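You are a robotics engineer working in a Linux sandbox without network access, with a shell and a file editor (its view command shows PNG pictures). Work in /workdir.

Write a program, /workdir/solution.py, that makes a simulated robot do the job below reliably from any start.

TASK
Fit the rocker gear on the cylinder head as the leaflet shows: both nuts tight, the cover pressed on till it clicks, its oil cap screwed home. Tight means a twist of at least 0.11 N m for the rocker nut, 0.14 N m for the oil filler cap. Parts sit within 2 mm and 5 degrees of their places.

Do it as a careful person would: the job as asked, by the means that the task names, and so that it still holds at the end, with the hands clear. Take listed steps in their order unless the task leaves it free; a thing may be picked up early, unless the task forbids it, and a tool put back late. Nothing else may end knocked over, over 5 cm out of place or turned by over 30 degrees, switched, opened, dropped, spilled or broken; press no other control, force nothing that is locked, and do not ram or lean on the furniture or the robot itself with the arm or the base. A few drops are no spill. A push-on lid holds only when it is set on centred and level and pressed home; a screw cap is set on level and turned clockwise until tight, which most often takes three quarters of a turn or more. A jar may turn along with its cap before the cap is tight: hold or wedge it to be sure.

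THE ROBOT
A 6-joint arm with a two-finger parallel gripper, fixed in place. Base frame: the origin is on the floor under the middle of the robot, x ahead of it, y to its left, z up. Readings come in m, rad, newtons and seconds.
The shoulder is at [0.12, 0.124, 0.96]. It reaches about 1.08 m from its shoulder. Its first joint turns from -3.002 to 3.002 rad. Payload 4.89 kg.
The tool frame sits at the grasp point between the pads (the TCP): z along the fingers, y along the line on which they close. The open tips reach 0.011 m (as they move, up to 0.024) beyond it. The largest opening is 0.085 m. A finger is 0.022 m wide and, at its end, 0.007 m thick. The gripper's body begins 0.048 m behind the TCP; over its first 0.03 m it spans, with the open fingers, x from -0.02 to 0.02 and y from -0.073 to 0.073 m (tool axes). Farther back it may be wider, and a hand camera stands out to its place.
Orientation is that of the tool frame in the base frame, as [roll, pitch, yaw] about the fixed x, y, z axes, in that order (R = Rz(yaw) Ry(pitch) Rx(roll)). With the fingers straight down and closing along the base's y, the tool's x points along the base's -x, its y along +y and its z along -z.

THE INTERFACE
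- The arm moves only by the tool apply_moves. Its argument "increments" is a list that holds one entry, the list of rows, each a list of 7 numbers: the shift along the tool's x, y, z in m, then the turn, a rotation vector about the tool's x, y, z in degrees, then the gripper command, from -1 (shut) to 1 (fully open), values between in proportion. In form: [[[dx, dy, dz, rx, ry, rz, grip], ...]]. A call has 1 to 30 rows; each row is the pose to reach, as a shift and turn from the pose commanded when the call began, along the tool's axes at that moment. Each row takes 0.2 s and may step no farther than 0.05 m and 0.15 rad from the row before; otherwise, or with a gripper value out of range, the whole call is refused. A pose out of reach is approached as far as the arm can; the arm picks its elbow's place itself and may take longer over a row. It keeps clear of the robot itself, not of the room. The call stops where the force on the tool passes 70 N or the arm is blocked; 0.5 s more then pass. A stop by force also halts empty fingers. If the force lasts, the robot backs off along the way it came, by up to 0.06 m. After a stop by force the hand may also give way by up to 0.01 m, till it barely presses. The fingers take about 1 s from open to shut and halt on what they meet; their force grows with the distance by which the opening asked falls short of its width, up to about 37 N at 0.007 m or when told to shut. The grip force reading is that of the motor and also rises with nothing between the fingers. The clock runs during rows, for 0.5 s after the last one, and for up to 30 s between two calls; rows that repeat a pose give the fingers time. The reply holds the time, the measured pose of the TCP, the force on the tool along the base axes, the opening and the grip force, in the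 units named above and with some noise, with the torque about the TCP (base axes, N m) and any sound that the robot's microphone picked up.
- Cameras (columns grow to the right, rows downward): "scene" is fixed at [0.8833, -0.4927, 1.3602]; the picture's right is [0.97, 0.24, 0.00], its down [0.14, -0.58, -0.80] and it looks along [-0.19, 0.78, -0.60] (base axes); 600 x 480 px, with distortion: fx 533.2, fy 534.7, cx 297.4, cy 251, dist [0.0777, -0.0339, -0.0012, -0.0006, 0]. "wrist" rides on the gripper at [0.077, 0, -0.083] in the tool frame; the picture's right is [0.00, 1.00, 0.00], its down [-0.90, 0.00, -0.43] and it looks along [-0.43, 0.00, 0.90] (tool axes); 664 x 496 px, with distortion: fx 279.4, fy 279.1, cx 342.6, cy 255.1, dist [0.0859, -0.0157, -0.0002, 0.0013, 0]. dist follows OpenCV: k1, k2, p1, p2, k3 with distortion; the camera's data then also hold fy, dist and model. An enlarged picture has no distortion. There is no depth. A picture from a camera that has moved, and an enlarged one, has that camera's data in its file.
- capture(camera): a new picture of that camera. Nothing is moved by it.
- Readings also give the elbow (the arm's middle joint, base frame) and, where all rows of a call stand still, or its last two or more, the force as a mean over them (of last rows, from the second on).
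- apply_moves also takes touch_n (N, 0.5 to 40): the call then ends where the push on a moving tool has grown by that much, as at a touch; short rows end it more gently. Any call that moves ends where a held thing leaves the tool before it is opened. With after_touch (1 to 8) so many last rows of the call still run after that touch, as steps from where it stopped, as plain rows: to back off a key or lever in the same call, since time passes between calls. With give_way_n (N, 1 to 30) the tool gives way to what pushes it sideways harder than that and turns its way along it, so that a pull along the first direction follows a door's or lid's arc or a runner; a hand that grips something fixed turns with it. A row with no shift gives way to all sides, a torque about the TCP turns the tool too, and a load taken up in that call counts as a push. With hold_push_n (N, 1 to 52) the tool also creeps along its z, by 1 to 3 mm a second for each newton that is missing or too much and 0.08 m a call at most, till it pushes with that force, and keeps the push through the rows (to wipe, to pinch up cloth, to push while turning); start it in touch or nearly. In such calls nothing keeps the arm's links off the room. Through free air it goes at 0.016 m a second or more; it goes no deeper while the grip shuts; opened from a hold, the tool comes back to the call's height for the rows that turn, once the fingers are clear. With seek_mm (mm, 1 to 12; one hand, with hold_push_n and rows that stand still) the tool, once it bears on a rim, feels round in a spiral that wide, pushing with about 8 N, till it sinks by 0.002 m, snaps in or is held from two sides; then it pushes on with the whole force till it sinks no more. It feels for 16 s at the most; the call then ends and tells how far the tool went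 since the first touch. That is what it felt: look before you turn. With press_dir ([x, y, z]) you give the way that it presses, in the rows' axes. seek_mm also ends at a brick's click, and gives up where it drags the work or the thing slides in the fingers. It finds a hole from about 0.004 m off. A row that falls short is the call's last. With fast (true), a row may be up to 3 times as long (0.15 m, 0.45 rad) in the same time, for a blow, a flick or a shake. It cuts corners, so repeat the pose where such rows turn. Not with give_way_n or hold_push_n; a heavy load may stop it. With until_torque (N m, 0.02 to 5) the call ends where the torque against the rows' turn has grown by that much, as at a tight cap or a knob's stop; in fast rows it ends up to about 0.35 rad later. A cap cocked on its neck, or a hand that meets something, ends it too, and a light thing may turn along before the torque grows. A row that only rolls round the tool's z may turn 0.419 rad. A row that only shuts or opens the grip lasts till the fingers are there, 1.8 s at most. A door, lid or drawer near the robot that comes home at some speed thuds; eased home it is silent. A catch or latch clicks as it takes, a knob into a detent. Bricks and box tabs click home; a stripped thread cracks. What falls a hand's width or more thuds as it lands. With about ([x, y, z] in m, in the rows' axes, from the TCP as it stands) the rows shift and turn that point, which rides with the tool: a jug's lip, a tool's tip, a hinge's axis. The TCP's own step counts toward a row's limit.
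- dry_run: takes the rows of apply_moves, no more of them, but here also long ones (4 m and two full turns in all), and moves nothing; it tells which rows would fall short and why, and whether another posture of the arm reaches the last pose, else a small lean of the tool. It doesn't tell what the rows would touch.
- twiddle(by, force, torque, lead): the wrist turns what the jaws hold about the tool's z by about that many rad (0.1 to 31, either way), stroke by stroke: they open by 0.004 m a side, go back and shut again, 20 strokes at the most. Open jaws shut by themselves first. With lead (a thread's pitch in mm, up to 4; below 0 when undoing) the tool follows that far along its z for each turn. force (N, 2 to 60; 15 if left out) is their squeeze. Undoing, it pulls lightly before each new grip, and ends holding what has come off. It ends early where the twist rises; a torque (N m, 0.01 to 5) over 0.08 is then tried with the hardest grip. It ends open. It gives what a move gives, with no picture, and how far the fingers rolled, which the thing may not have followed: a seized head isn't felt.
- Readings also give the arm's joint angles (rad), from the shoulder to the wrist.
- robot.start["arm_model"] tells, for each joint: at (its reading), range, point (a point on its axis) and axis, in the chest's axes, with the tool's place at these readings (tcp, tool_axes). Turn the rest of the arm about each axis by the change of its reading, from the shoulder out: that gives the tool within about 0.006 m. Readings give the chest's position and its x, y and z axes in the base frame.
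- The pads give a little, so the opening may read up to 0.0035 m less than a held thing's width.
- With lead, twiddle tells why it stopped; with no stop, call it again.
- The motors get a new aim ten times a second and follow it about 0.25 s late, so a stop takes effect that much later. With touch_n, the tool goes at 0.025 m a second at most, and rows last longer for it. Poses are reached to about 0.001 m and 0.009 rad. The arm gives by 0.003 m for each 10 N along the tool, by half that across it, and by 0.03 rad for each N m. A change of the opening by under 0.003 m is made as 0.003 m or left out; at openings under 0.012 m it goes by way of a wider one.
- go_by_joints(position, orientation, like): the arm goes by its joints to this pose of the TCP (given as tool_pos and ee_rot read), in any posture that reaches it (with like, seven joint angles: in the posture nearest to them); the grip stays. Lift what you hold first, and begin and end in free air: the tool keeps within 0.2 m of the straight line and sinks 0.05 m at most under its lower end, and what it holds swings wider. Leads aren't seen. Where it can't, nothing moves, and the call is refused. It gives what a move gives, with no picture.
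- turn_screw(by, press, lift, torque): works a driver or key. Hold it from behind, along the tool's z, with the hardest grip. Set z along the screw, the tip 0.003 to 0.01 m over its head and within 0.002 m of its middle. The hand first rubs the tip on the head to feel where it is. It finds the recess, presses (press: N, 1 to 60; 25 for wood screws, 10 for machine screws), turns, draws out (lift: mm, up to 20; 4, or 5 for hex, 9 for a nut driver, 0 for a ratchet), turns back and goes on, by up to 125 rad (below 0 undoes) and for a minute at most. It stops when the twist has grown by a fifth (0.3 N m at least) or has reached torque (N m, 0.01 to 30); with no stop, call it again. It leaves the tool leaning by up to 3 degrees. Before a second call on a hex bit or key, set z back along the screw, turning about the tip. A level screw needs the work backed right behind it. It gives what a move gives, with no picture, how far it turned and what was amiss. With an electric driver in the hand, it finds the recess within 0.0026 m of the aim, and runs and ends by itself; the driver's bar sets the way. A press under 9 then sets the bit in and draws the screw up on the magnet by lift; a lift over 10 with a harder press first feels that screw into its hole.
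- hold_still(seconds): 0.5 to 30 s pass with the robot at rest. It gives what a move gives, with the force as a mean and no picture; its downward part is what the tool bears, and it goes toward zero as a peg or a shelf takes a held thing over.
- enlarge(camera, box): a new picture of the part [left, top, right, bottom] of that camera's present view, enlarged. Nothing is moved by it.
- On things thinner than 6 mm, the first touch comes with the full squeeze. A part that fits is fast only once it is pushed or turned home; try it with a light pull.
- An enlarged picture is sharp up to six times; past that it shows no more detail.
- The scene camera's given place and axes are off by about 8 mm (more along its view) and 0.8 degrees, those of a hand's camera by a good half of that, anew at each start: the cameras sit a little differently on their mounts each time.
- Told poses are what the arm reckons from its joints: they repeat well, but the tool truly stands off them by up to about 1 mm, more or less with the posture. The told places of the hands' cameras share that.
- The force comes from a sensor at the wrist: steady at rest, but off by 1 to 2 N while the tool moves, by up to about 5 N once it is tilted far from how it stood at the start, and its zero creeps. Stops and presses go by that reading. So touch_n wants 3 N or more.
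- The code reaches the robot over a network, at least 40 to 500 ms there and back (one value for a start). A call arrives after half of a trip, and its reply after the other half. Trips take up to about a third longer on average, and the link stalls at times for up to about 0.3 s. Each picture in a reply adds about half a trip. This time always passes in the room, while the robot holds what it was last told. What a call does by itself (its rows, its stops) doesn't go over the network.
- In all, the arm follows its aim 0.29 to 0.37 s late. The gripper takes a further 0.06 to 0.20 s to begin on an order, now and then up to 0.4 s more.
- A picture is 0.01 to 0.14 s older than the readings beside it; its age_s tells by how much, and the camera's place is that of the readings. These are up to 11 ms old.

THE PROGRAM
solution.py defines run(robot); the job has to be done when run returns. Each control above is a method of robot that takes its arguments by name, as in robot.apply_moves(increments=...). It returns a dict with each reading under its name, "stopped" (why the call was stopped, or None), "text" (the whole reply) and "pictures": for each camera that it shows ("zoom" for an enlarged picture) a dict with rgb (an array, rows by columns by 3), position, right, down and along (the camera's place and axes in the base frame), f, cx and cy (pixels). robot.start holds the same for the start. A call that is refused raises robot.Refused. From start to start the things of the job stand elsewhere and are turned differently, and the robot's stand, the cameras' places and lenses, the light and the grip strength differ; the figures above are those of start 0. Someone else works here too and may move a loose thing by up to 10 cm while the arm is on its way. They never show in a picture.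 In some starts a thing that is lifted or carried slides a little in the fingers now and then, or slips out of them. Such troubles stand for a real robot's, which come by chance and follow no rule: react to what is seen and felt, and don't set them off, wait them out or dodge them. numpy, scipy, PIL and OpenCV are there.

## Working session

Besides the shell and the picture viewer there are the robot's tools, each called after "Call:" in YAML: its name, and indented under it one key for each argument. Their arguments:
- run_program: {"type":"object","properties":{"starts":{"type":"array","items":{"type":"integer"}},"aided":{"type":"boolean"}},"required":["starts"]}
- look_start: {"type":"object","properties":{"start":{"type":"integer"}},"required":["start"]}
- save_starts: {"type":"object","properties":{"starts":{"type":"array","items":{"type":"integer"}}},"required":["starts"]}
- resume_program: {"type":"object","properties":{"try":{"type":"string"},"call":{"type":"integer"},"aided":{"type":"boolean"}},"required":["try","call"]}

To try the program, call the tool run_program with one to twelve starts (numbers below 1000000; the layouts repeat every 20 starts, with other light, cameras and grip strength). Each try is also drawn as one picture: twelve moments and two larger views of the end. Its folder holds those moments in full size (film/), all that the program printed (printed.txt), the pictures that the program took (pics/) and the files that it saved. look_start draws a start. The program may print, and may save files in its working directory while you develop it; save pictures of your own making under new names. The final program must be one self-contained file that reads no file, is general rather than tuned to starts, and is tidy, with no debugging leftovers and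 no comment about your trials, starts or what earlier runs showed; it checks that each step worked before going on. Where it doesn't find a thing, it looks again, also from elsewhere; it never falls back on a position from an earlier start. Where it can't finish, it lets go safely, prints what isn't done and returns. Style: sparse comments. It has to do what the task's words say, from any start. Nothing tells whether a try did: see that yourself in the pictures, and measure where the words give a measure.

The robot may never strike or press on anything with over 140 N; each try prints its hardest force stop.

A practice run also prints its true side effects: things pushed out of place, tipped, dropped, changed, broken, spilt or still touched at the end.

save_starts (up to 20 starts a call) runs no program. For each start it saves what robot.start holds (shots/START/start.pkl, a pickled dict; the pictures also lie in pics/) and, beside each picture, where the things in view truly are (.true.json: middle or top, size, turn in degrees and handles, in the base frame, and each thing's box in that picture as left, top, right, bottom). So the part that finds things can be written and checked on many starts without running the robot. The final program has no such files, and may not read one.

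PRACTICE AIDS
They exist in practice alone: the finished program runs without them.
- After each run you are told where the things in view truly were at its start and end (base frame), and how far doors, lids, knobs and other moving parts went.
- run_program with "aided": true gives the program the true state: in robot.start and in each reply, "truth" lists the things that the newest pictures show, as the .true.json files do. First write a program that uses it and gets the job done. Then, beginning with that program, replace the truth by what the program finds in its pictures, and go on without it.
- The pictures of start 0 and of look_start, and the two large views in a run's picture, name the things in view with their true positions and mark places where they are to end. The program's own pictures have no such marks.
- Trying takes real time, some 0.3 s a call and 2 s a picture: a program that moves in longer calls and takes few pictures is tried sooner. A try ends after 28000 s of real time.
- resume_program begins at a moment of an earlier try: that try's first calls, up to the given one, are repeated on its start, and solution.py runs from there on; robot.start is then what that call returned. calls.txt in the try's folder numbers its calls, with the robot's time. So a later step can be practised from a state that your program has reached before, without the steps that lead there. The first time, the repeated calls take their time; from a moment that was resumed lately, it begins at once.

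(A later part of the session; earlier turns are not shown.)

```bash
cd /workdir; ls runs | tail -5; ls runs/012_start40 | head -50 | paste -sd' '; cat runs/012_start40/log.txt | cut -c1-260
```

```text
011_start29
012_start40
012_start42
012_start45
012_start47
calls.txt cp_0.pkl cp_1.pkl cp_2.pkl film film.png log.txt ov001_notshown.jpg ov002_loc.jpg ov003_loc.jpg ov004_loc.jpg ov005_loc.jpg ov006_loc.jpg ov007_sight.jpg ov008_sight.jpg ov009_seat.jpg ov010_loc.jpg ov011_loc.jpg ov012_sight.jpg ov013_sight.jpg ov014_seat.jpg ov015_loc.jpg ov016_loc.jpg ov017_loc.jpg ov018_loc.jpg ov019_loc.jpg ov020_loc.jpg ov021_loc.jpg ov022_loc.jpg ov023_loc.jpg ov024_loc.jpg ov025_loc.jpg ov026_loc.jpg ov027_loc.jpg ov028_loc.jpg ov029_loc.jpg ov030_loc.jpg ov031_loc.jpg ov032_loc.jpg ov033_loc.jpg ov034_loc.jpg ov035_loc.jpg ov036_loc.jpg ov037_loc.jpg ov038_loc.jpg ov039_loc.jpg pics printed.txt solution.py
[7 11s] board (694.59 304.34 717.44 | 0.0 -0.0 -45.3) 0.75 0.62 0.60
[7 11s] head (714.10 311.52 725.44 | 0.0 0.0 -45.0)
[23 50s] calibrated True (-0.17 -3.84 -2.10 | 0.3 0.1 -0.0) head (706.86 311.05 731.74 | 0.0 0.0 -45.1) q 0.75 0.83 0.82 0.91 0.42 0.87 0.85 0.87 cpu 2.8
[23 50s] board (693.74 298.35 731.80 | 0.0 -0.0 -45.0) 0.54 0.72 0.70
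[23 50s] recognise rocker cover 1.62 1.09 0.55 (326.28 56.92 -0.31 | 0.1 0.4 71.6) true-est [0.1 0.4 0.5] yaw 27.0 tilt 0 cpu 2.5
[23 50s] recognise oil cap 1.68 0.90 0.77 0.70 0.66 0.57 (13.03 -125.69 0.05 | -1.2 -0.7 46.8) true-est [ 0.  -0.5 -0.3] yaw -159.0 tilt 0 cpu 1.2
[23 50s] recognise rocker arm 1.41 1.33 1.14 1.03 (370.39 -117.44 -2.01 | 11.6 12.2 53.7) true-est [ 1.2 -0.4 -1.2] yaw 10.0 tilt 17 cpu 2.3
[23 50s] recognise rocker arm 1.33 1.14 1.03 (-8.67 127.93 -0.22 | -0.2 -0.8 98.1) true-est [1.4 1.3 0.1] yaw 53.0 tilt 0 cpu 1.6
[23 50s] recognise rocker nut 1.75 1.68 1.57 1.09 0.77 0.72 (180.54 16.24 -0.15 | -0.2 -0.3 43.5) true-est [ 0.2 -0.1 -0.1] yaw 59.0 tilt 0 cpu 5.9
[23 50s] recognise rocker nut 1.57 1.09 0.95 0.77 0.72 0.70 (228.91 143.03 0.03 | -0.0 -1.1 58.1) true-est [ 0.5  0.5 -0.3] yaw 14.0 tilt 0 cpu 6.6
[23 50s] CHECKPOINT 0
[23 50s] ===== 0 guide plate
[25 75s] NOT SHOWN pushrod 0.13/12 true-est [2.6 1.6 0.2] yaw -45.0 tilt 0
[27 77s] recognise pushrod 0.96 0.93 0.83 (-365.55 -113.99 -10.91 | 20.8 -8.6 44.5) true-est [ 65.8 -27.9  14. ] yaw -45.0 tilt 0 cpu 1.6
[29 82s] locate pushrod False q 0.00 [0.20 0.17 0.18 0.16 0.00] pts 0 on board (-360.38 -167.44 -8.53 | -19.2 113.5 114.6) yaw 110.3 tilt 88.9 true-est [ 59.8 -23.9  48. ] yaw -45.0 tilt 0 cpu 0.8
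[33 90s] locate pushrod True q 0.89 [0.20 0.18 0.11 0.27 0.80 0.89] pts 219 on board (-366.04 -75.82 -11.52 | -22.3 115.2 115.2) yaw 112.9 tilt 90.0 true-est [  0.2 -94.   51.7] yaw -45.0 tilt 0 cpu 1.2
[33 90s] SEEK pushrod True
[37 99s] locate guide plate True q 0.85 [0.86 0.85 0.22 0.22 0.28 0.86 0.85] pts 1142 on board (-164.72 -101.83 10.27 | -0.0 -0.0 -0.1) yaw -45.1 tilt 0.0 true-est [ 0.7  0.1 -0.6] yaw -45.0 tilt 0 cpu 1.2
[37 99s] plan (0.00 11.33 31.86 | 122.0 -122.0 10.7) w 3.8 spare 8 lean 10/10 roll -0.33/-0.47 stretch 0.620 cpu 0.9
[42 111s] close_in False off [-0.32  0.17 -0.43]
[44 115s] picked o 4.00 g 31 in hand (5.57 -0.00 33.00 | -122.0 122.0 -10.7) shows ['plate 0.35/263', 'gasket 0.58/536', 'pushrod 0.13/12', 'pushrod 0.15/10', 'cap 0.82/110', 'plate 0.91/487']
[46 118s] sight  PLATE q [0.85 0.86 0.86 0.86 0.86] n 462 moved(tool) [ 0.06  0.1   0.4  -0.34 -0.17 -0.02]  true-est [0.5 0.2 0.7] yaw -45.0 tilt 0 cpu 0.4
[48 121s] sight  PLATE q [0.86 0.86 0.86 0.86 0.86 0.83] n 462 moved(tool) [-0.06  0.    0.09  0.   -0.1  -0.01] head [-0.04  0.07  0.   -0.  ] true-est [ 0.3 -0.  -0.1] yaw -45.0 tilt 0 cpu 0.3
[52 126s] close_in False off [-0.22 -0.01 -0.04]
[53 129s] lower to 45.0 -> 44.96 False xy off [-0.12 -0.  ]
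[54 134s] lower to -3.0 -> -0.03 False xy off [0.11 0.51]
[57 138s] SEATED guide plate views 1 q 0.85 n 423 off [ 0.53  0.    0.19  0.08 -0.03 -0.11] true-est [ 0.5 -0.3 -0.4] yaw -45.0 tilt 0
[57 138s] CHECKPOINT 1
[57 138s] ===== 1 pushrod
[63 151s] locate pushrod True q 0.95 [0.98 0.97 0.32 0.25 0.11 0.95 0.95] pts 336 on board (-244.61 -101.96 0.17 | -0.0 0.0 7.3) yaw -37.8 tilt 0.0 true-est [0.3 0.6 0. ] yaw -45.0 tilt 0 cpu 1.6
[63 151s] plan (0.00 0.00 92.22 | 109.6 -142.8 -0.0) w 7.0 spare 8 lean 0/0 roll -0.09/-0.48 stretch 0.555 cpu 0.3
[68 162s] close_in False off [ 0.25  0.03 -0.09]
[70 166s] picked o 6.80 g 33 in hand (0.22 0.00 92.13 | 109.6 -142.8 -0.0) shows ['gasket 0.56/390', 'pushrod 0.00/0', 'pushrod 0.04/9', 'pushrod 0.98/167']
[72 169s] sight  ROD q [0.81 0.75 0.74 0.83 0.65] n 155 moved(tool) [ 0.13  0.47 -0.   -0.24  0.03 -0.01]  true-est [ 0.6 -0.1  0.1] yaw -37.0 tilt 0 cpu 0.2
[74 173s] sight  ROD q [0.87 0.78 0.90 0.70 0.85 0.73] n 155 moved(tool) [-0.16 -0.08  0.06  0.04 -0.07  0.04] head [ 0.01  0.02 -0.06  0.  ] true-est [0.5 0.2 0.5] yaw -37.0 tilt 0 cpu 0.2
[78 179s] close_in False off [-0.31 -0.13 -0.06]
[79 181s] lower to 50.0 -> 50.34 False xy off [-0.1  -0.15]
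[80 187s] lower to -3.0 -> 0.04 False xy off [ 0.3  -0.02]
[83 191s] SEATED pushrod views 1 q 0.84 n 55 off [ 0.04 -0.03 -0.08  0.29  0.1   0.  ] true-est [ 0.3 -0.7  0.4] yaw -36.0 tilt 0
[83 191s] CHECKPOINT 2
[83 191s] ===== 2 pushrod
[89 204s] locate pushrod False q 0.14 [0.00 0.64 0.63 0.18 0.19 0.27 0.14] pts 430 on board (-372.57 -35.90 -3.76 | -0.0 0.0 45.1) yaw 0.1 tilt 0.0 true-est [  4.9 -98.6   3.9] yaw -45.0 tilt 0 cpu 1.9
[91 207s] recognise pushrod 1.68 1.68 1.65 1.47 1.38 (-366.04 -78.05 -8.52 | -22.0 114.4 115.8) true-est [  1.7 -92.3  48.2] yaw -45.0 tilt 0 cpu 1.6
[93 212s] locate pushrod False q 0.00 [0.00 0.21 0.23 0.00 0.00] pts 0 on board (-354.63 -4.46 -8.53 | 90.0 -2.3 -2.3) yaw -48.0 tilt 90.0 true-est [ -0.3 -81.3  48.7] yaw -45.0 tilt 0 cpu 1.4
[97 220s] locate pushrod False q 0.30 [0.00 0.55 0.17 0.00 0.00 0.30] pts 515 on board (-370.92 5.31 4.85 | 48.7 -16.1 -11.9) yaw -57.8 tilt 51.2 true-est [   3.9 -115.7   10.3] yaw -45.0 tilt 0 cpu 1.6
[101 232s] locate pushrod False q 0.44 [0.00 0.68 0.63 1.00 0.80 0.44] pts 519 on board (-361.49 3.91 4.08 | -22.2 114.9 115.6) yaw 113.0 tilt 89.6 true-est [ -59.4 -147.1   35.9] yaw -45.0 tilt 0 cpu 3.1
[103 236s] recognise pushrod 1.38 1.38 1.18 0.56 (-274.51 -203.65 -6.92 | 86.9 -57.9 -83.6) true-est [82.9 61.4 48.4] yaw -45.0 tilt 0 cpu 1.2
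[107 246s] locate pushrod False q 0.24 [0.57 0.48 0.64 0.71 0.57 0.24] pts 341 on board (-302.18 -198.21 -6.19 | -7.3 -10.2 44.6) yaw -0.3 tilt 12.2 true-est [74.5 58.7  7.3] yaw -45.0 tilt 0 cpu 0.7
[111 254s] locate pushrod True q 0.46 [0.21 0.11 0.39 0.29 0.27 0.46] pts 521 on board (-327.56 -202.17 -21.12 | 68.6 -69.8 -68.8) yaw -134.3 tilt 90.0 true-est [119.   22.4  61.3] yaw -45.0 tilt 0 cpu 1.7
[111 254s] SEEK pushrod True
[111 254s] plan: none; cpu 0.2
[111 254s] plan: none; cpu 0.2
[111 254s] plan: none; cpu 0.2
[111 254s] plan: none; cpu 0.2
[111 254s] plan: none; cpu 0.2
[111 254s] plan: none; cpu 1.3
[111 254s] plan: none; cpu 0.9
[111 254s] plan: none; cpu 0.9
[111 254s] plan: none; cpu 0.9
[111 254s] PRINT there is no way to grip the pushrod; trying again
[118 275s] locate pushrod False q 0.24 [0.53 0.51 0.46 0.44 0.45 0.27 0.24] pts 479 on board (-354.01 -205.74 -9.89 | 0.0 -0.0 45.6) yaw 0.6 tilt 0.0 true-est [112.   34.6  10.1] yaw -45.0 tilt 0 cpu 1.3
[120 278s] recognise pushrod 1.70 1.49 1.43 1.31 1.31 (-178.09 -171.16 3.54 | 69.1 68.4 69.8) true-est [-65.  163.   36.1] yaw -45.0 tilt 0 cpu 2.0
[124 290s] locate pushrod False q 0.24 [0.57 0.60 0.64 0.00 0.26 0.24] pts 416 on board (-97.94 -167.81 -9.89 | 58.2 -48.5 -72.6) yaw -129.1 tilt 69.8 true-est [-65.8 166.4  36.3] yaw -45.0 tilt 0 cpu 0.9
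[128 299s] locate pushrod False q 0.40 [0.55 0.59 0.45 0.36 0.37 0.40] pts 337 on board (-222.58 -168.14 -18.84 | 7.8 -0.9 44.0) yaw -1.0 tilt 7.6 true-est [ -4.8 105.6  19.4] yaw -45.0 tilt 0 cpu 0.9
[132 307s] locate pushrod False q 0.42 [0.68 0.62 0.00 0.65 0.00 0.42] pts 422 on board (-326.40 -168.53 -7.11 | 62.1 55.9 72.6) yaw 42.0 tilt 76.8 true-est [40.9 57.4 38.1] yaw -45.0 tilt 0 cpu 0.8
[134 310s] recognise pushrod 1.33 1.20 1.08 0.51 (-255.71 -203.55 -6.91 | 87.5 -57.8 -83.1) true-est [69.7 74.8 48.7] yaw -45.0 tilt 0 cpu 1.4
[138 321s] locate pushrod False q 0.04 [0.49 0.61 0.49 0.44 0.45 0.24 0.04] pts 429 on board (-295.96 -195.09 -1.70 | -0.0 0.0 45.0) yaw 0.0 tilt 0.0 true-est [63.4 68.1  1.9] yaw -45.0 tilt 0 cpu 0.8
[142 332s] locate pushrod True q 0.62 [0.32 0.28 0.32 0.30 0.34 0.62] pts 191 on board (-366.75 88.71 -9.99 | 3.6 133.8 117.3) yaw 131.9 tilt 97.5 true-est [-116.9 -209.    55.4] yaw -45.0 tilt 0 cpu 2.4
[142 332s] SEEK pushrod True
[142 332s] plan: none; cpu 0.0
[142 332s] plan: none; cpu 0.0
[142 332s] plan: none; cpu 0.0
[142 332s] plan: none; cpu 0.0
[142 332s] plan: none; cpu 0.0
[142 332s] plan: none; cpu 0.8
[142 332s] plan: none; cpu 0.8
[142 332s] plan: none; cpu 0.8
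[142 332s] plan: none; cpu 0.8
[142 332s] PRINT there is no way to grip the pushrod; trying again
[149 352s] locate pushrod True q 0.70 [0.47 0.18 0.69 0.56 0.40 0.70] pts 167 on board (-367.68 76.81 -0.29 | 2.7 150.9 94.2) yaw 131.1 tilt 116.0 true-est [-105.  -198.8   58. ] yaw -45.0 tilt 0 cpu 3.3
[149 352s] plan: none; cpu 0.0
[149 352s] plan: none; cpu 0.0
[149 352s] plan: none; cpu 0.0
[149 352s] plan: none; cpu 0.0
[149 352s] plan: none; cpu 0.0
[149 352s] plan: none; cpu 0.9
[149 352s] plan: none; cpu 0.9
[149 352s] plan: none; cpu 0.9
[149 352s] plan: none; cpu 0.9
[149 352s] PRINT there is no way to grip the pushrod; trying again
```

```bash
cd /workdir; cat runs/012_start40/printed.txt | tail -5; tail -5 runs/012_start40/calls.txt | cut -c1-200; ls runs/012_start45 runs/012_start47 2>&1 | head -20 | paste -sd' '; free -m
```

```text
there is no way to grip the pushrod; trying again
there is no way to grip the pushrod; trying again
there is no way to grip the pushrod; trying again
150 357.7 s apply_moves
151 361.0 s apply_moves
152 361.0 s enlarge
153 365.2 s apply_moves
154 365.2 s enlarge
runs/012_start45: cp_0.pkl cp_1.pkl cp_2.pkl cp_3.pkl cp_4.pkl cp_5.pkl cp_6.pkl log.txt ov001_loc.jpg ov002_loc.jpg ov003_sight.jpg ov004_sight.jpg ov005_seat.jpg ov006_loc.jpg ov007_loc.jpg ov008_sight.jpg ov009_sight.jpg ov010_seat.jpg ov011_loc.jpg
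               total        used        free      shared  buff/cache   available
Mem:            3984         262        3820          13          50        3721
Swap:              0           0           0
```

```bash
cd /workdir && ls && wc -l src/*.py dev/*.py && free -m
```

```text
__pycache__
dev
pics
runs
shots
solution.py
src
start0
   225 src/a_geom.py
   164 src/b_parts.py
   234 src/c_view.py
   163 src/d_arm.py
   143 src/e_bench.py
   141 src/f_look.py
   203 src/g_find.py
   287 src/h_job.py
    41 dev/base0.py
    52 dev/dims.py
   271 dev/hooks.py
     9 dev/lay.py
    12 dev/mont.py
    42 dev/off.py
     5 dev/show.py
    40 dev/t1.py
    58 dev/t2.py
    12 dev/t3.py
    39 dev/t_servo.py
  2141 total
               total        used        free      shared  buff/cache   available
Mem:            3984         262        3821          13          50        3722
Swap:              0           0           0
```

```bash
cd /workdir && cat src/a_geom.py src/b_parts.py
```

```text
"""Fits the rocker gear on the cylinder head: guide plate, pushrods, rocker arms, pivot balls,
nuts, gasket, cover and oil cap. Parts are found by fitting edge models to the pictures."""
from collections import namedtuple
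from functools import lru_cache

import cv2
import numpy as np
from scipy.optimize import least_squares
from scipy.spatial.transform import Rotation

MM = 1e-3
UP = np.array([0.0, 0.0, 1.0])
rad = np.radians
norm = np.linalg.norm


# ---------------------------------------------------------------- poses

def unit(v):
    return v / max(norm(v), 1e-12)


def turn(v):
    return cv2.Rodrigues(np.asarray(v, float))[0]


def turn_of(R):
    return Rotation.from_matrix(R).as_rotvec()


def pose(p=(0, 0, 0), R=None):
    T = np.eye(4)
    T[:3, 3] = p
    if R is not None:
        T[:3, :3] = R
    return T


def flat(x, y, z, yaw=0.0):
    return pose((x, y, z), turn((0, 0, yaw)))


def mm(x, y, z, yaw=0.0):
    return flat(x * MM, y * MM, z * MM, yaw)


def inv(T):
    return pose(-T[:3, :3].T @ T[:3, 3], T[:3, :3].T)


def apply(T, points):
    return np.asarray(points) @ T[:3, :3].T + T[:3, 3]


def moved(T, shift):
    return pose(T[:3, 3] + shift, T[:3, :3])


def nudged(T, x):
    """T shifted by x[:3] and turned about its own origin by x[3:], both in the outer axes."""
    return pose(T[:3, 3] + x[:3], turn(x[3:6]) @ T[:3, :3])


def gap(A, B):
    return np.r_[B[:3, 3] - A[:3, 3], turn_of(B[:3, :3] @ A[:3, :3].T)]


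def yaw_of(T):
    return np.arctan2(T[1, 0] - T[0, 1], T[0, 0] + T[1, 1])


def tilt_of(T):
    return np.arccos(np.clip(T[2, 2], -1, 1))


def angle(a, b):
    return np.arctan2(norm(np.cross(a, b)), a @ b)


def wrap(a, period=2 * np.pi):
    return (a + period / 2) % period - period / 2


def swing(a, b):
    """The least turn that takes direction a to direction b."""
    axis = np.cross(a, b)
    if norm(axis) < 1e-9 and a @ b < 0:
        axis = np.cross(a, (0.6, 0.64, 0.48))
    return turn(unit(axis) * angle(a, b))


# ---------------------------------------------------------------- solids (drawn in mm)

def disc(r, x=0, y=0, n=32):
    a = np.arange(n) * 2 * np.pi / n
    r = r * (1 + (np.pi / n) ** 2 / 3)
    return np.c_[x + r * np.cos(a), y + r * np.sin(a)]


def oblong(w, h, r=0, x=0, y=0):
    a = np.linspace(0, np.pi / 2, 6 if r else 1)
    return np.vstack([np.c_[x + sx * (w / 2 - r) + r * np.cos(a + k * np.pi / 2),
                            y + sy * (h / 2 - r) + r * np.sin(a + k * np.pi / 2)]
                      for k, (sx, sy) in enumerate(((1, 1), (-1, 1), (-1, -1), (1, -1)))])


def hexagon(flats, x=0, y=0):
    a = np.arange(6) * np.pi / 3
    return np.c_[x + flats / 3 ** 0.5 * np.cos(a), y + flats / 3 ** 0.5 * np.sin(a)]


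class Solid:
    """A convex outline drawn out from z0 to z1. `show` names the edges that pictures show:
    t top, b bottom, s sides."""

    def __init__(self, outline, z0, z1, show="ts", top=None, holes=(), frame=None):
        top = outline if top is None else top
        frame = np.eye(4) if frame is None else frame
        self.low = apply(frame, np.c_[outline, np.full(len(outline), z0)] * MM)
        self.high = apply(frame, np.c_[top, np.full(len(top), z1)] * MM)
        side = np.cross(np.roll(self.low, -1, 0) - self.low, self.high - self.low)
        self.side = side / norm(side, axis=1)[:, None]
        axis = frame[:3, 2]
        self.normals = np.vstack([self.side, axis, -axis])
        self.offsets = np.r_[(self.side * self.low).sum(1), axis @ self.high[0], -axis @ self.low[0]]
        corners = np.r_[self.low, self.high]
        self.least, self.most = corners.min(0), corners.max(0)
        self.middle, self.radius = (self.least + self.most) / 2, norm(self.most - self.least) / 2
        self.show, self.holes = show, list(holes)

    def span(self, points, rays, grow):
        room = self.offsets + grow - points @ self.normals.T
        rate = rays @ self.normals.T
        t = room / np.where(np.abs(rate) < 1e-12, 1e-12, rate)
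        return np.where(rate < 0, t, -np.inf).max(1), np.where(rate >= 0, t, np.inf).min(1)

    def blocks(self, points, rays, grow):
        hit = np.zeros(len(points), bool)
        d = self.middle - points
        along = np.clip((d * rays).sum(1) / (rays * rays).sum(1), 0, 1)
        near = np.flatnonzero(norm(d - along[:, None] * rays, axis=1) < self.radius + grow)
        if len(near):
            t0, t1 = self.span(points[near], rays[near], grow)
            t0, t1 = np.maximum(t0, 0), np.minimum(t1, 1)
            inside = t0 < t1
            for hole in self.holes:
                h0, h1 = hole.span(points[near], rays[near], abs(grow))
                inside &= ~((h0 <= t0) & (h1 >= t1))
            hit[near] = inside
        return hit

    def distance(self, points):
        d = (points @ self.normals.T - self.offsets).max(1)
        for hole in self.holes:
            d = np.maximum(d, -(points @ hole.normals[:-2].T - hole.offsets[:-2]).max(1))
        return d

    def skin(self, step):
        """Points all over the surface, about step apart."""
        def between(a, b):
            return np.linspace(a, b, int(np.ceil(norm(b - a, axis=-1).max() / step)) + 1)

        rings = np.r_[between(self.low, self.high),
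                      between(self.low, self.low * 0 + self.low.mean(0)),
                      between(self.high, self.high * 0 + self.high.mean(0))]
        points = between(rings, np.roll(rings, 1, 1)).reshape(-1, 3)
        points = points[np.unique(np.round(points / step * 1.5), axis=0, return_index=True)[1]]
        points = np.r_[points, self.low, self.high]
        return points[self.distance(points) < 1e-5]


class Model:
    def __init__(self, *solids, step=1.0, halo=-0.15):
        self.solids, self.step, self.halo = solids, step * MM, halo * MM
        edges = []
        for solid in solids:
            for s in [solid] + solid.holes:
                none = np.zeros((len(s.low), 6))
                for key, ring in (("t", s.high), ("b", s.low)):
                    if key in s.show:
                        edges.append(np.c_[ring, np.roll(ring, -1, 0), none])
                if "s" in s.show:
                    edges.append(np.c_[s.low, s.high, s.side, np.roll(s.side, 1, 0)])
        edges = np.vstack(edges) if edges else np.zeros((0, 12))
        self.a, self.b, self.n1, self.n2 = np.split(edges, 4, axis=1)
        self.sharp = (self.n1 * self.n2).sum(1) < 0.8
        self.length = norm(self.b - self.a, axis=1)
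        self.corners = np.vstack([np.vstack([s.low, s.high]) for s in solids])
        self.middle = (self.corners.min(0) + self.corners.max(0)) / 2
        self.radius = norm(self.corners - self.middle, axis=1).max()

    def hides(self, points, eye, grow=-0.15 * MM):
        hidden = np.zeros(len(points), bool)
        for solid in self.solids:
            rest = np.flatnonzero(~hidden)
            hidden[rest] = solid.blocks(points[rest], eye - points[rest], grow)
        return hidden

    def distance(self, points, far):
        """Each point's distance from the model, or far where it is more than that."""
        d = np.full(len(points), far)
        for solid in self.solids:
            near = ((points > solid.least - far) & (points < solid.most + far)).all(1)
            if near.any():
                d[near] = np.minimum(d[near], solid.distance(points[near]))
        return d

    @lru_cache(None)
    def skin(self, step=4.0):
        return np.vstack([solid.skin(step * MM) for solid in self.solids])

    def edge_points(self, eye, step=None):
        """Points on the edges that are seen from eye, and the edges' directions there."""
        ray = eye - self.a
        drawn = np.flatnonzero(self.sharp | ((ray * self.n1).sum(1) * (ray * self.n2).sum(1) < 0))
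        ends = np.cumsum(self.length[drawn])
        step = step or self.step
        at = np.arange(step / 2, ends[-1], step)
        k = np.searchsorted(ends, at)
        edge = drawn[k]
        share = 1 - (ends[k] - at) / self.length[edge]
        way = self.b[edge] - self.a[edge]
        points = self.a[edge] + share[:, None] * way
        seen = ~self.hides(points, eye)
        return points[seen], (way / self.length[edge, None])[seen]


# ---------------------------------------------------------------- the things and the hand

SIDEWAYS = pose(R=np.array([[0, 0, 1], [1, 0, 0], [0, 1, 0.0]]))
STUD_TOP, RIM_TOP, BOARD_THICKNESS = 116, 71, 12


def head_model():
    solids = [Solid(oblong(160, 132, 8), 0, 8, "t"), Solid(oblong(112, 98, 10), 8, 60, "t"),
              Solid(oblong(92, 78, 7), 60, RIM_TOP, "tb", holes=[Solid(oblong(86, 72, 4), 60, RIM_TOP, "t")]),
              Solid(oblong(12, 40, 0, 0, -65), 26, 40, "")]
    for x in (-22, 22):
        solids += [Solid(disc(3.8, x, 3), 66, STUD_TOP - 1, "s"),
                   Solid(disc(3.8, x, 3), STUD_TOP - 1, STUD_TOP, "t", top=disc(2.8, x, 3)),
                   Solid(disc(7.4, x, 3), 60, 65.8, "t"),
                   Solid(disc(11, x, -21), 85, 87.5, "t"), Solid(disc(10, x, -21, 12), 60, 85, ""),
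                   Solid(disc(3.1, x, -21), 87.5, 94, "t"), Solid(disc(4, x, 23), 59, 60.01, "t"),
                   Solid(oblong(11.7, 4.6, 0, x, 30.6), 60, 65.7, "t")]
    return Model(*solids, step=2)


def board_model():
    solids = [Solid(oblong(730, 340), -BOARD_THICKNESS, 0, "t"), Solid(oblong(730, 10, 0, 0, 165), 0, 18, "t")]
    solids += [Solid(oblong(28, 28, 2, x, -105), 0, 30, "t") for x in (-300, -245)]
    solids += [Solid(disc(7, x, -20, 12), 0, 8, "") for x in (150, 210)]
    solids += [Solid(oblong(8, 44, 0, -165 + x, -105), 0, 10, "") for x in (-11, 11)]
    solids += [Solid(oblong(8, 109, 0, -225 + x, 45), 0, 10, "") for x in (-28, 28)]
    return Model(*solids, step=6)


def arm_model():
    wall = np.array([(-28.8, 2.8), (25, 2.8), (25, 12.8), (11.2, 16.5), (-8.5, 16.5), (-28.8, 7.5)])
    return Model(Solid(oblong(16.7, 54, 0, 0, -2), 2.8, 5.05, "t", holes=[Solid(disc(4.35), 2.8, 5.05, "tb")]),
                 Solid(wall, 8.37, 10, "tb", frame=SIDEWAYS), Solid(wall, -10, -8.37, "tb", frame=SIDEWAYS),
                 Solid(oblong(16.7, 2.1, 0, 0, 23.95), 5.05, 12.5, "t"),
                 Solid(disc(5.2, 0, 18), 5.05, 9, "tb", top=disc(2, 0, 18)),
                 Solid(oblong(16, 10, 0, 0, 20), 0, 2.8, ""), Solid(oblong(16, 10, 0, 0, -24), 0, 2.8, ""), step=0.8)


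def cover_model():
    return Model(Solid(oblong(111, 97, 14), 0, 2, "t"), Solid(oblong(97, 83, 7), 2, 64, "bs"),
                 Solid(oblong(97, 83, 7), 64, 66.8, "s", top=oblong(94.7, 80.7, 6)),
                 Solid(oblong(94.7, 80.7, 6), 66.8, 68, "s", top=oblong(89, 75, 3)),
                 Solid(disc(14.9), 68, 83, "sb"),
                 Solid(disc(14.9), 83, 84, "t", top=disc(14.1), holes=[Solid(disc(11.6), 83, 84, "t")]),
                 *[Solid(oblong(66, 3, 0, 0, y), 68, 69, "t") for y in (-27, 27)], step=1.5)


HEAD, BOARD = head_model(), board_model()
ROOM = Model(Solid(oblong(3000, 3000), -200, -BOARD_THICKNESS, ""),
             Solid(oblong(900, 300, 0, 0, 338), -BOARD_THICKNESS, 270, "", top=oblong(900, 300, 0, 0, 535)))
PLATE = Model(Solid(oblong(64, 38, 5), 0, 3, "tb",
                    holes=[Solid(disc(4.25, x, y), 0, 3, "tb") for x in (-22, 22) for y in (-10, 10)]),
              Solid(oblong(3.8, 29.7, 1), 3, 18, "bs"),
              Solid(oblong(3.8, 29.7, 1), 18, 19, "t", top=oblong(1.8, 27.7, 0.3)))
ROD = Model(Solid(disc(2.9), 0, 0.6, "b", top=disc(3.47)), Solid(disc(3.47), 0.6, 79.4, "s"),
            Solid(disc(3.47), 79.4, 80, "t", top=disc(2.9)), step=0.7)
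ARM = arm_model()
BALL = Model(Solid(disc(7.5), 3, 10, "ts", holes=[Solid(disc(4.25), 3, 10, "t")]),
             Solid(disc(5.5), 0, 3, "", top=disc(7.5)), step=0.5)
NUT = Model(Solid(hexagon(16), 3, 19, "tsb", holes=[Solid(disc(4.3), 0, 19, "t")]),
            Solid(disc(6.9), 0, 3, "bs", holes=[Solid(disc(4.3), 0, 19, "b")]), step=0.6)
GASKET = Model(Solid(oblong(111.3, 97.3, 14), 0, 3, "tb", holes=[Solid(oblong(93.2, 79.2, 5), 0, 3, "tb")]), step=2)
COVER = cover_model()
CAP = Model(Solid(disc(19.25), 0, 14, "sb", holes=[Solid(disc(15.6), 0, 14, "b")]), Solid(disc(19.25), 14, 16, "st"),
            Solid(disc(19.25), 16, 17, "t", top=disc(18.2)))


def tip_of(opening):
    """How far the fingertips reach beyond the TCP."""
    return (np.sqrt(57.15 ** 2 - (opening / MM / 2 - 5.3) ** 2) - 32.9) * MM


@lru_cache(None)
def hand_model(opening_mm):
    o, t = opening_mm / 2, tip_of(opening_mm * MM) / MM
    solids = []
    for s in (-1, 1):
        def strip(width, y0, y1):
            return oblong(width, y1 - y0, 0, 0, s * (y0 + y1) / 2)

        solids += [Solid(strip(22, o, o + 6.5), t - 37, t, ""), Solid(strip(15, o + 6.5, o + 13), t - 37, t - 6, ""),
                   Solid(strip(28, o, o + 13), t - 50, t - 37, ""),
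                   Solid(strip(15, o + 13, o + 26), t - 43, t - 37, "", top=strip(15, o + 13, o + 16)),
                   Solid(strip(28, 42, 63 + o / 4), -72 - o / 3, t - 43, "", top=strip(28, o + 13, o + 27)),
                   Solid(strip(38, 6, 20), -78, t - 50, "", top=strip(30, o, o + 13))]
    solids += [Solid(oblong(42, 82), -80, -47, "", top=oblong(40, 46)), Solid(disc(40, n=12), -260, -80, ""),
               Solid(oblong(26, 34, 0, -41, 0), -120, -79, "")]
    return Model(*solids, halo=1.0)


@lru_cache(None)
def hand_skin(opening_mm):
    camera = Solid(oblong(34, 28, 0, 83, 0), -112, -77), Solid(oblong(40, 14, 0, 55, 0), -122, -98)
    return np.vstack([s.skin(4 * MM if s.radius < 25 * MM else 9 * MM if s.radius < 80 * MM else 25 * MM)
                      for s in hand_model(opening_mm).solids + camera])


Grasp = namedtuple("Grasp", "tool width square cost")


def grasps(point, lines, width, depths, cost=0.0, leans=range(-170, 181, 10), sides=(0,)):
    """Tool poses in a part's frame. The pads close on point along each line (a heading in degrees,
    or a direction), lean about it, reach depth beyond the point and stand to one side of it."""
    found = []
    for line in lines:
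        across = np.array([np.cos(rad(line)), np.sin(rad(line)), 0] if np.isscalar(line) else line, float)
        straight = -UP if abs(across[2]) < 0.9 else np.array([0.0, 1.0, 0.0])
        for lean in leans:
            along = turn(across * rad(lean)) @ straight
            axes = np.c_[np.cross(across, along), across, along]
            for k, depth in enumerate(depths):
                for side in sides:
                    place = np.array(point) * MM + axes @ (side * MM, 0, depth * MM - tip_of(width * MM))
                    found.append(Grasp(pose(place, axes), width * MM, along[2] < -0.9999 and not side,
                                       cost + 0.3 * k + 0.05 * abs(side) + min(abs(lean), 50) / 60))
    return found


class Kind:
    """turns: how often the part repeats about its axis, 0 if it is round. rests: the turns (degrees)
    that lay it on a side or upside down."""

    def __init__(self, name, model, colour, turns, grips, rests=(), pitch=0, torque=0):
        self.name, self.model, self.colour, self.turns, self.grasps = name, model, colour, turns, grips
        self.pitch, self.torque = pitch, torque
        self.rests = [turn(rad(r)) for r in ((0, 0, 0),) + tuple(rests)]
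        self.tools = np.array([g.tool for g in grips])
        self.costs = np.array([g.cost for g in grips])


ALL_ROUND, ENDWAYS = range(0, 360, 15), [(0, 0, 1), (0, 0, -1)]
ON_SIDE, UPSIDE_DOWN = (90, 0, 0), (180, 0, 0)
LEANING = [a for a in range(-170, 181, 10) if a]
GUIDE_PLATE = Kind("guide plate", PLATE, "grey", 2, [g for y in (-8, -5, 5, 8) for g in
                                                     grasps((0, y, 13), (0, 180), 3.8, (5, 2), abs(y) / 30)])
PUSHROD = Kind("pushrod", ROD, "grey", 0, grasps((0, 0, 72), ALL_ROUND, 7, (4, 2)), [ON_SIDE])
ROCKER_ARM = Kind("rocker arm", ARM, "yellow", 1, [g for y in (0, -7, 7, -14, 14)
                                                   for g in grasps((0, y, 10), (0, 180), 20, (5, 2, 0), abs(y) / 20)])
PIVOT_BALL = Kind("pivot ball", BALL, "grey", 0, grasps((0, 0, 7), ALL_ROUND, 15, (2.5,)))
ROCKER_NUT = Kind("rocker nut", NUT, "grey", 6, grasps((0, 0, 12), range(30, 360, 60), 16, (5, 2, 0))
                  + grasps((0, 0, 12), range(0, 360, 60), 18.4, (3, 1, -1), 1.0, LEANING, (-3, 0, 3))
                  + grasps((0, 0, 9.5), ENDWAYS, 19, (4, 0, -3), 1.0, range(0, 360, 15), (-6, 0, 6)),
                  [ON_SIDE, UPSIDE_DOWN], pitch=1.25, torque=0.18)
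CORK_GASKET = Kind("gasket", GASKET, "brown", 2, [g for y in (-44.1, 44.1)
                                                  for g in grasps((0, y, 1.5), (90, 270), 9, (1.5,), 0, [0])])
ROCKER_COVER = Kind("rocker cover", COVER, "red", 2, grasps((0, 0, 78), ALL_ROUND, 29.8, (6, 4, 2), 0, range(-40, 41, 5)))
OIL_CAP = Kind("oil cap", CAP, "yellow", 0, grasps((0, 0, 10), ALL_ROUND, 38.6, (5, 2, 0)), [UPSIDE_DOWN], pitch=3, torque=0.22)

# entry: the height over the seat at which the part meets the head; release: where it is let go
Step = namedtuple("Step", "kind seat entry release")
STEPS = [Step(GUIDE_PLATE, mm(0, 13, 66), 50 * MM, 0),
         *[Step(PUSHROD, mm(x, 23, 14), 55 * MM, 0) for x in (-22, 22)],
         *[Step(ROCKER_ARM, mm(x, 3, 91.2), 22 * MM, 0) for x in (-22, 22)],
         *[Step(PIVOT_BALL, mm(x, 3, 96.2), 19.8 * MM, 10 * MM) for x in (-22, 22)],
         *[Step(ROCKER_NUT, mm(x, 3, 106.2), 9.8 * MM, 0) for x in (-22, 22)],
         Step(CORK_GASKET, mm(0, 0, 60), 11 * MM, 13 * MM),
         Step(ROCKER_COVER, mm(0, 0, 63), 8 * MM, 0),
         Step(OIL_CAP, mm(0, 0, 138.5), 8.5 * MM, 0)]
ON_STANDS = [(GUIDE_PLATE, mm(-165, -105, 10)), (CORK_GASKET, mm(-225, 45, 10)),
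             (PUSHROD, mm(-300, -105, 0)), (PUSHROD, mm(-245, -105, 0)),
             (PIVOT_BALL, mm(150, -20, 8)), (PIVOT_BALL, mm(210, -20, 8))]
LOOSE = [ROCKER_COVER, OIL_CAP, ROCKER_ARM, ROCKER_ARM, ROCKER_NUT, ROCKER_NUT]
```

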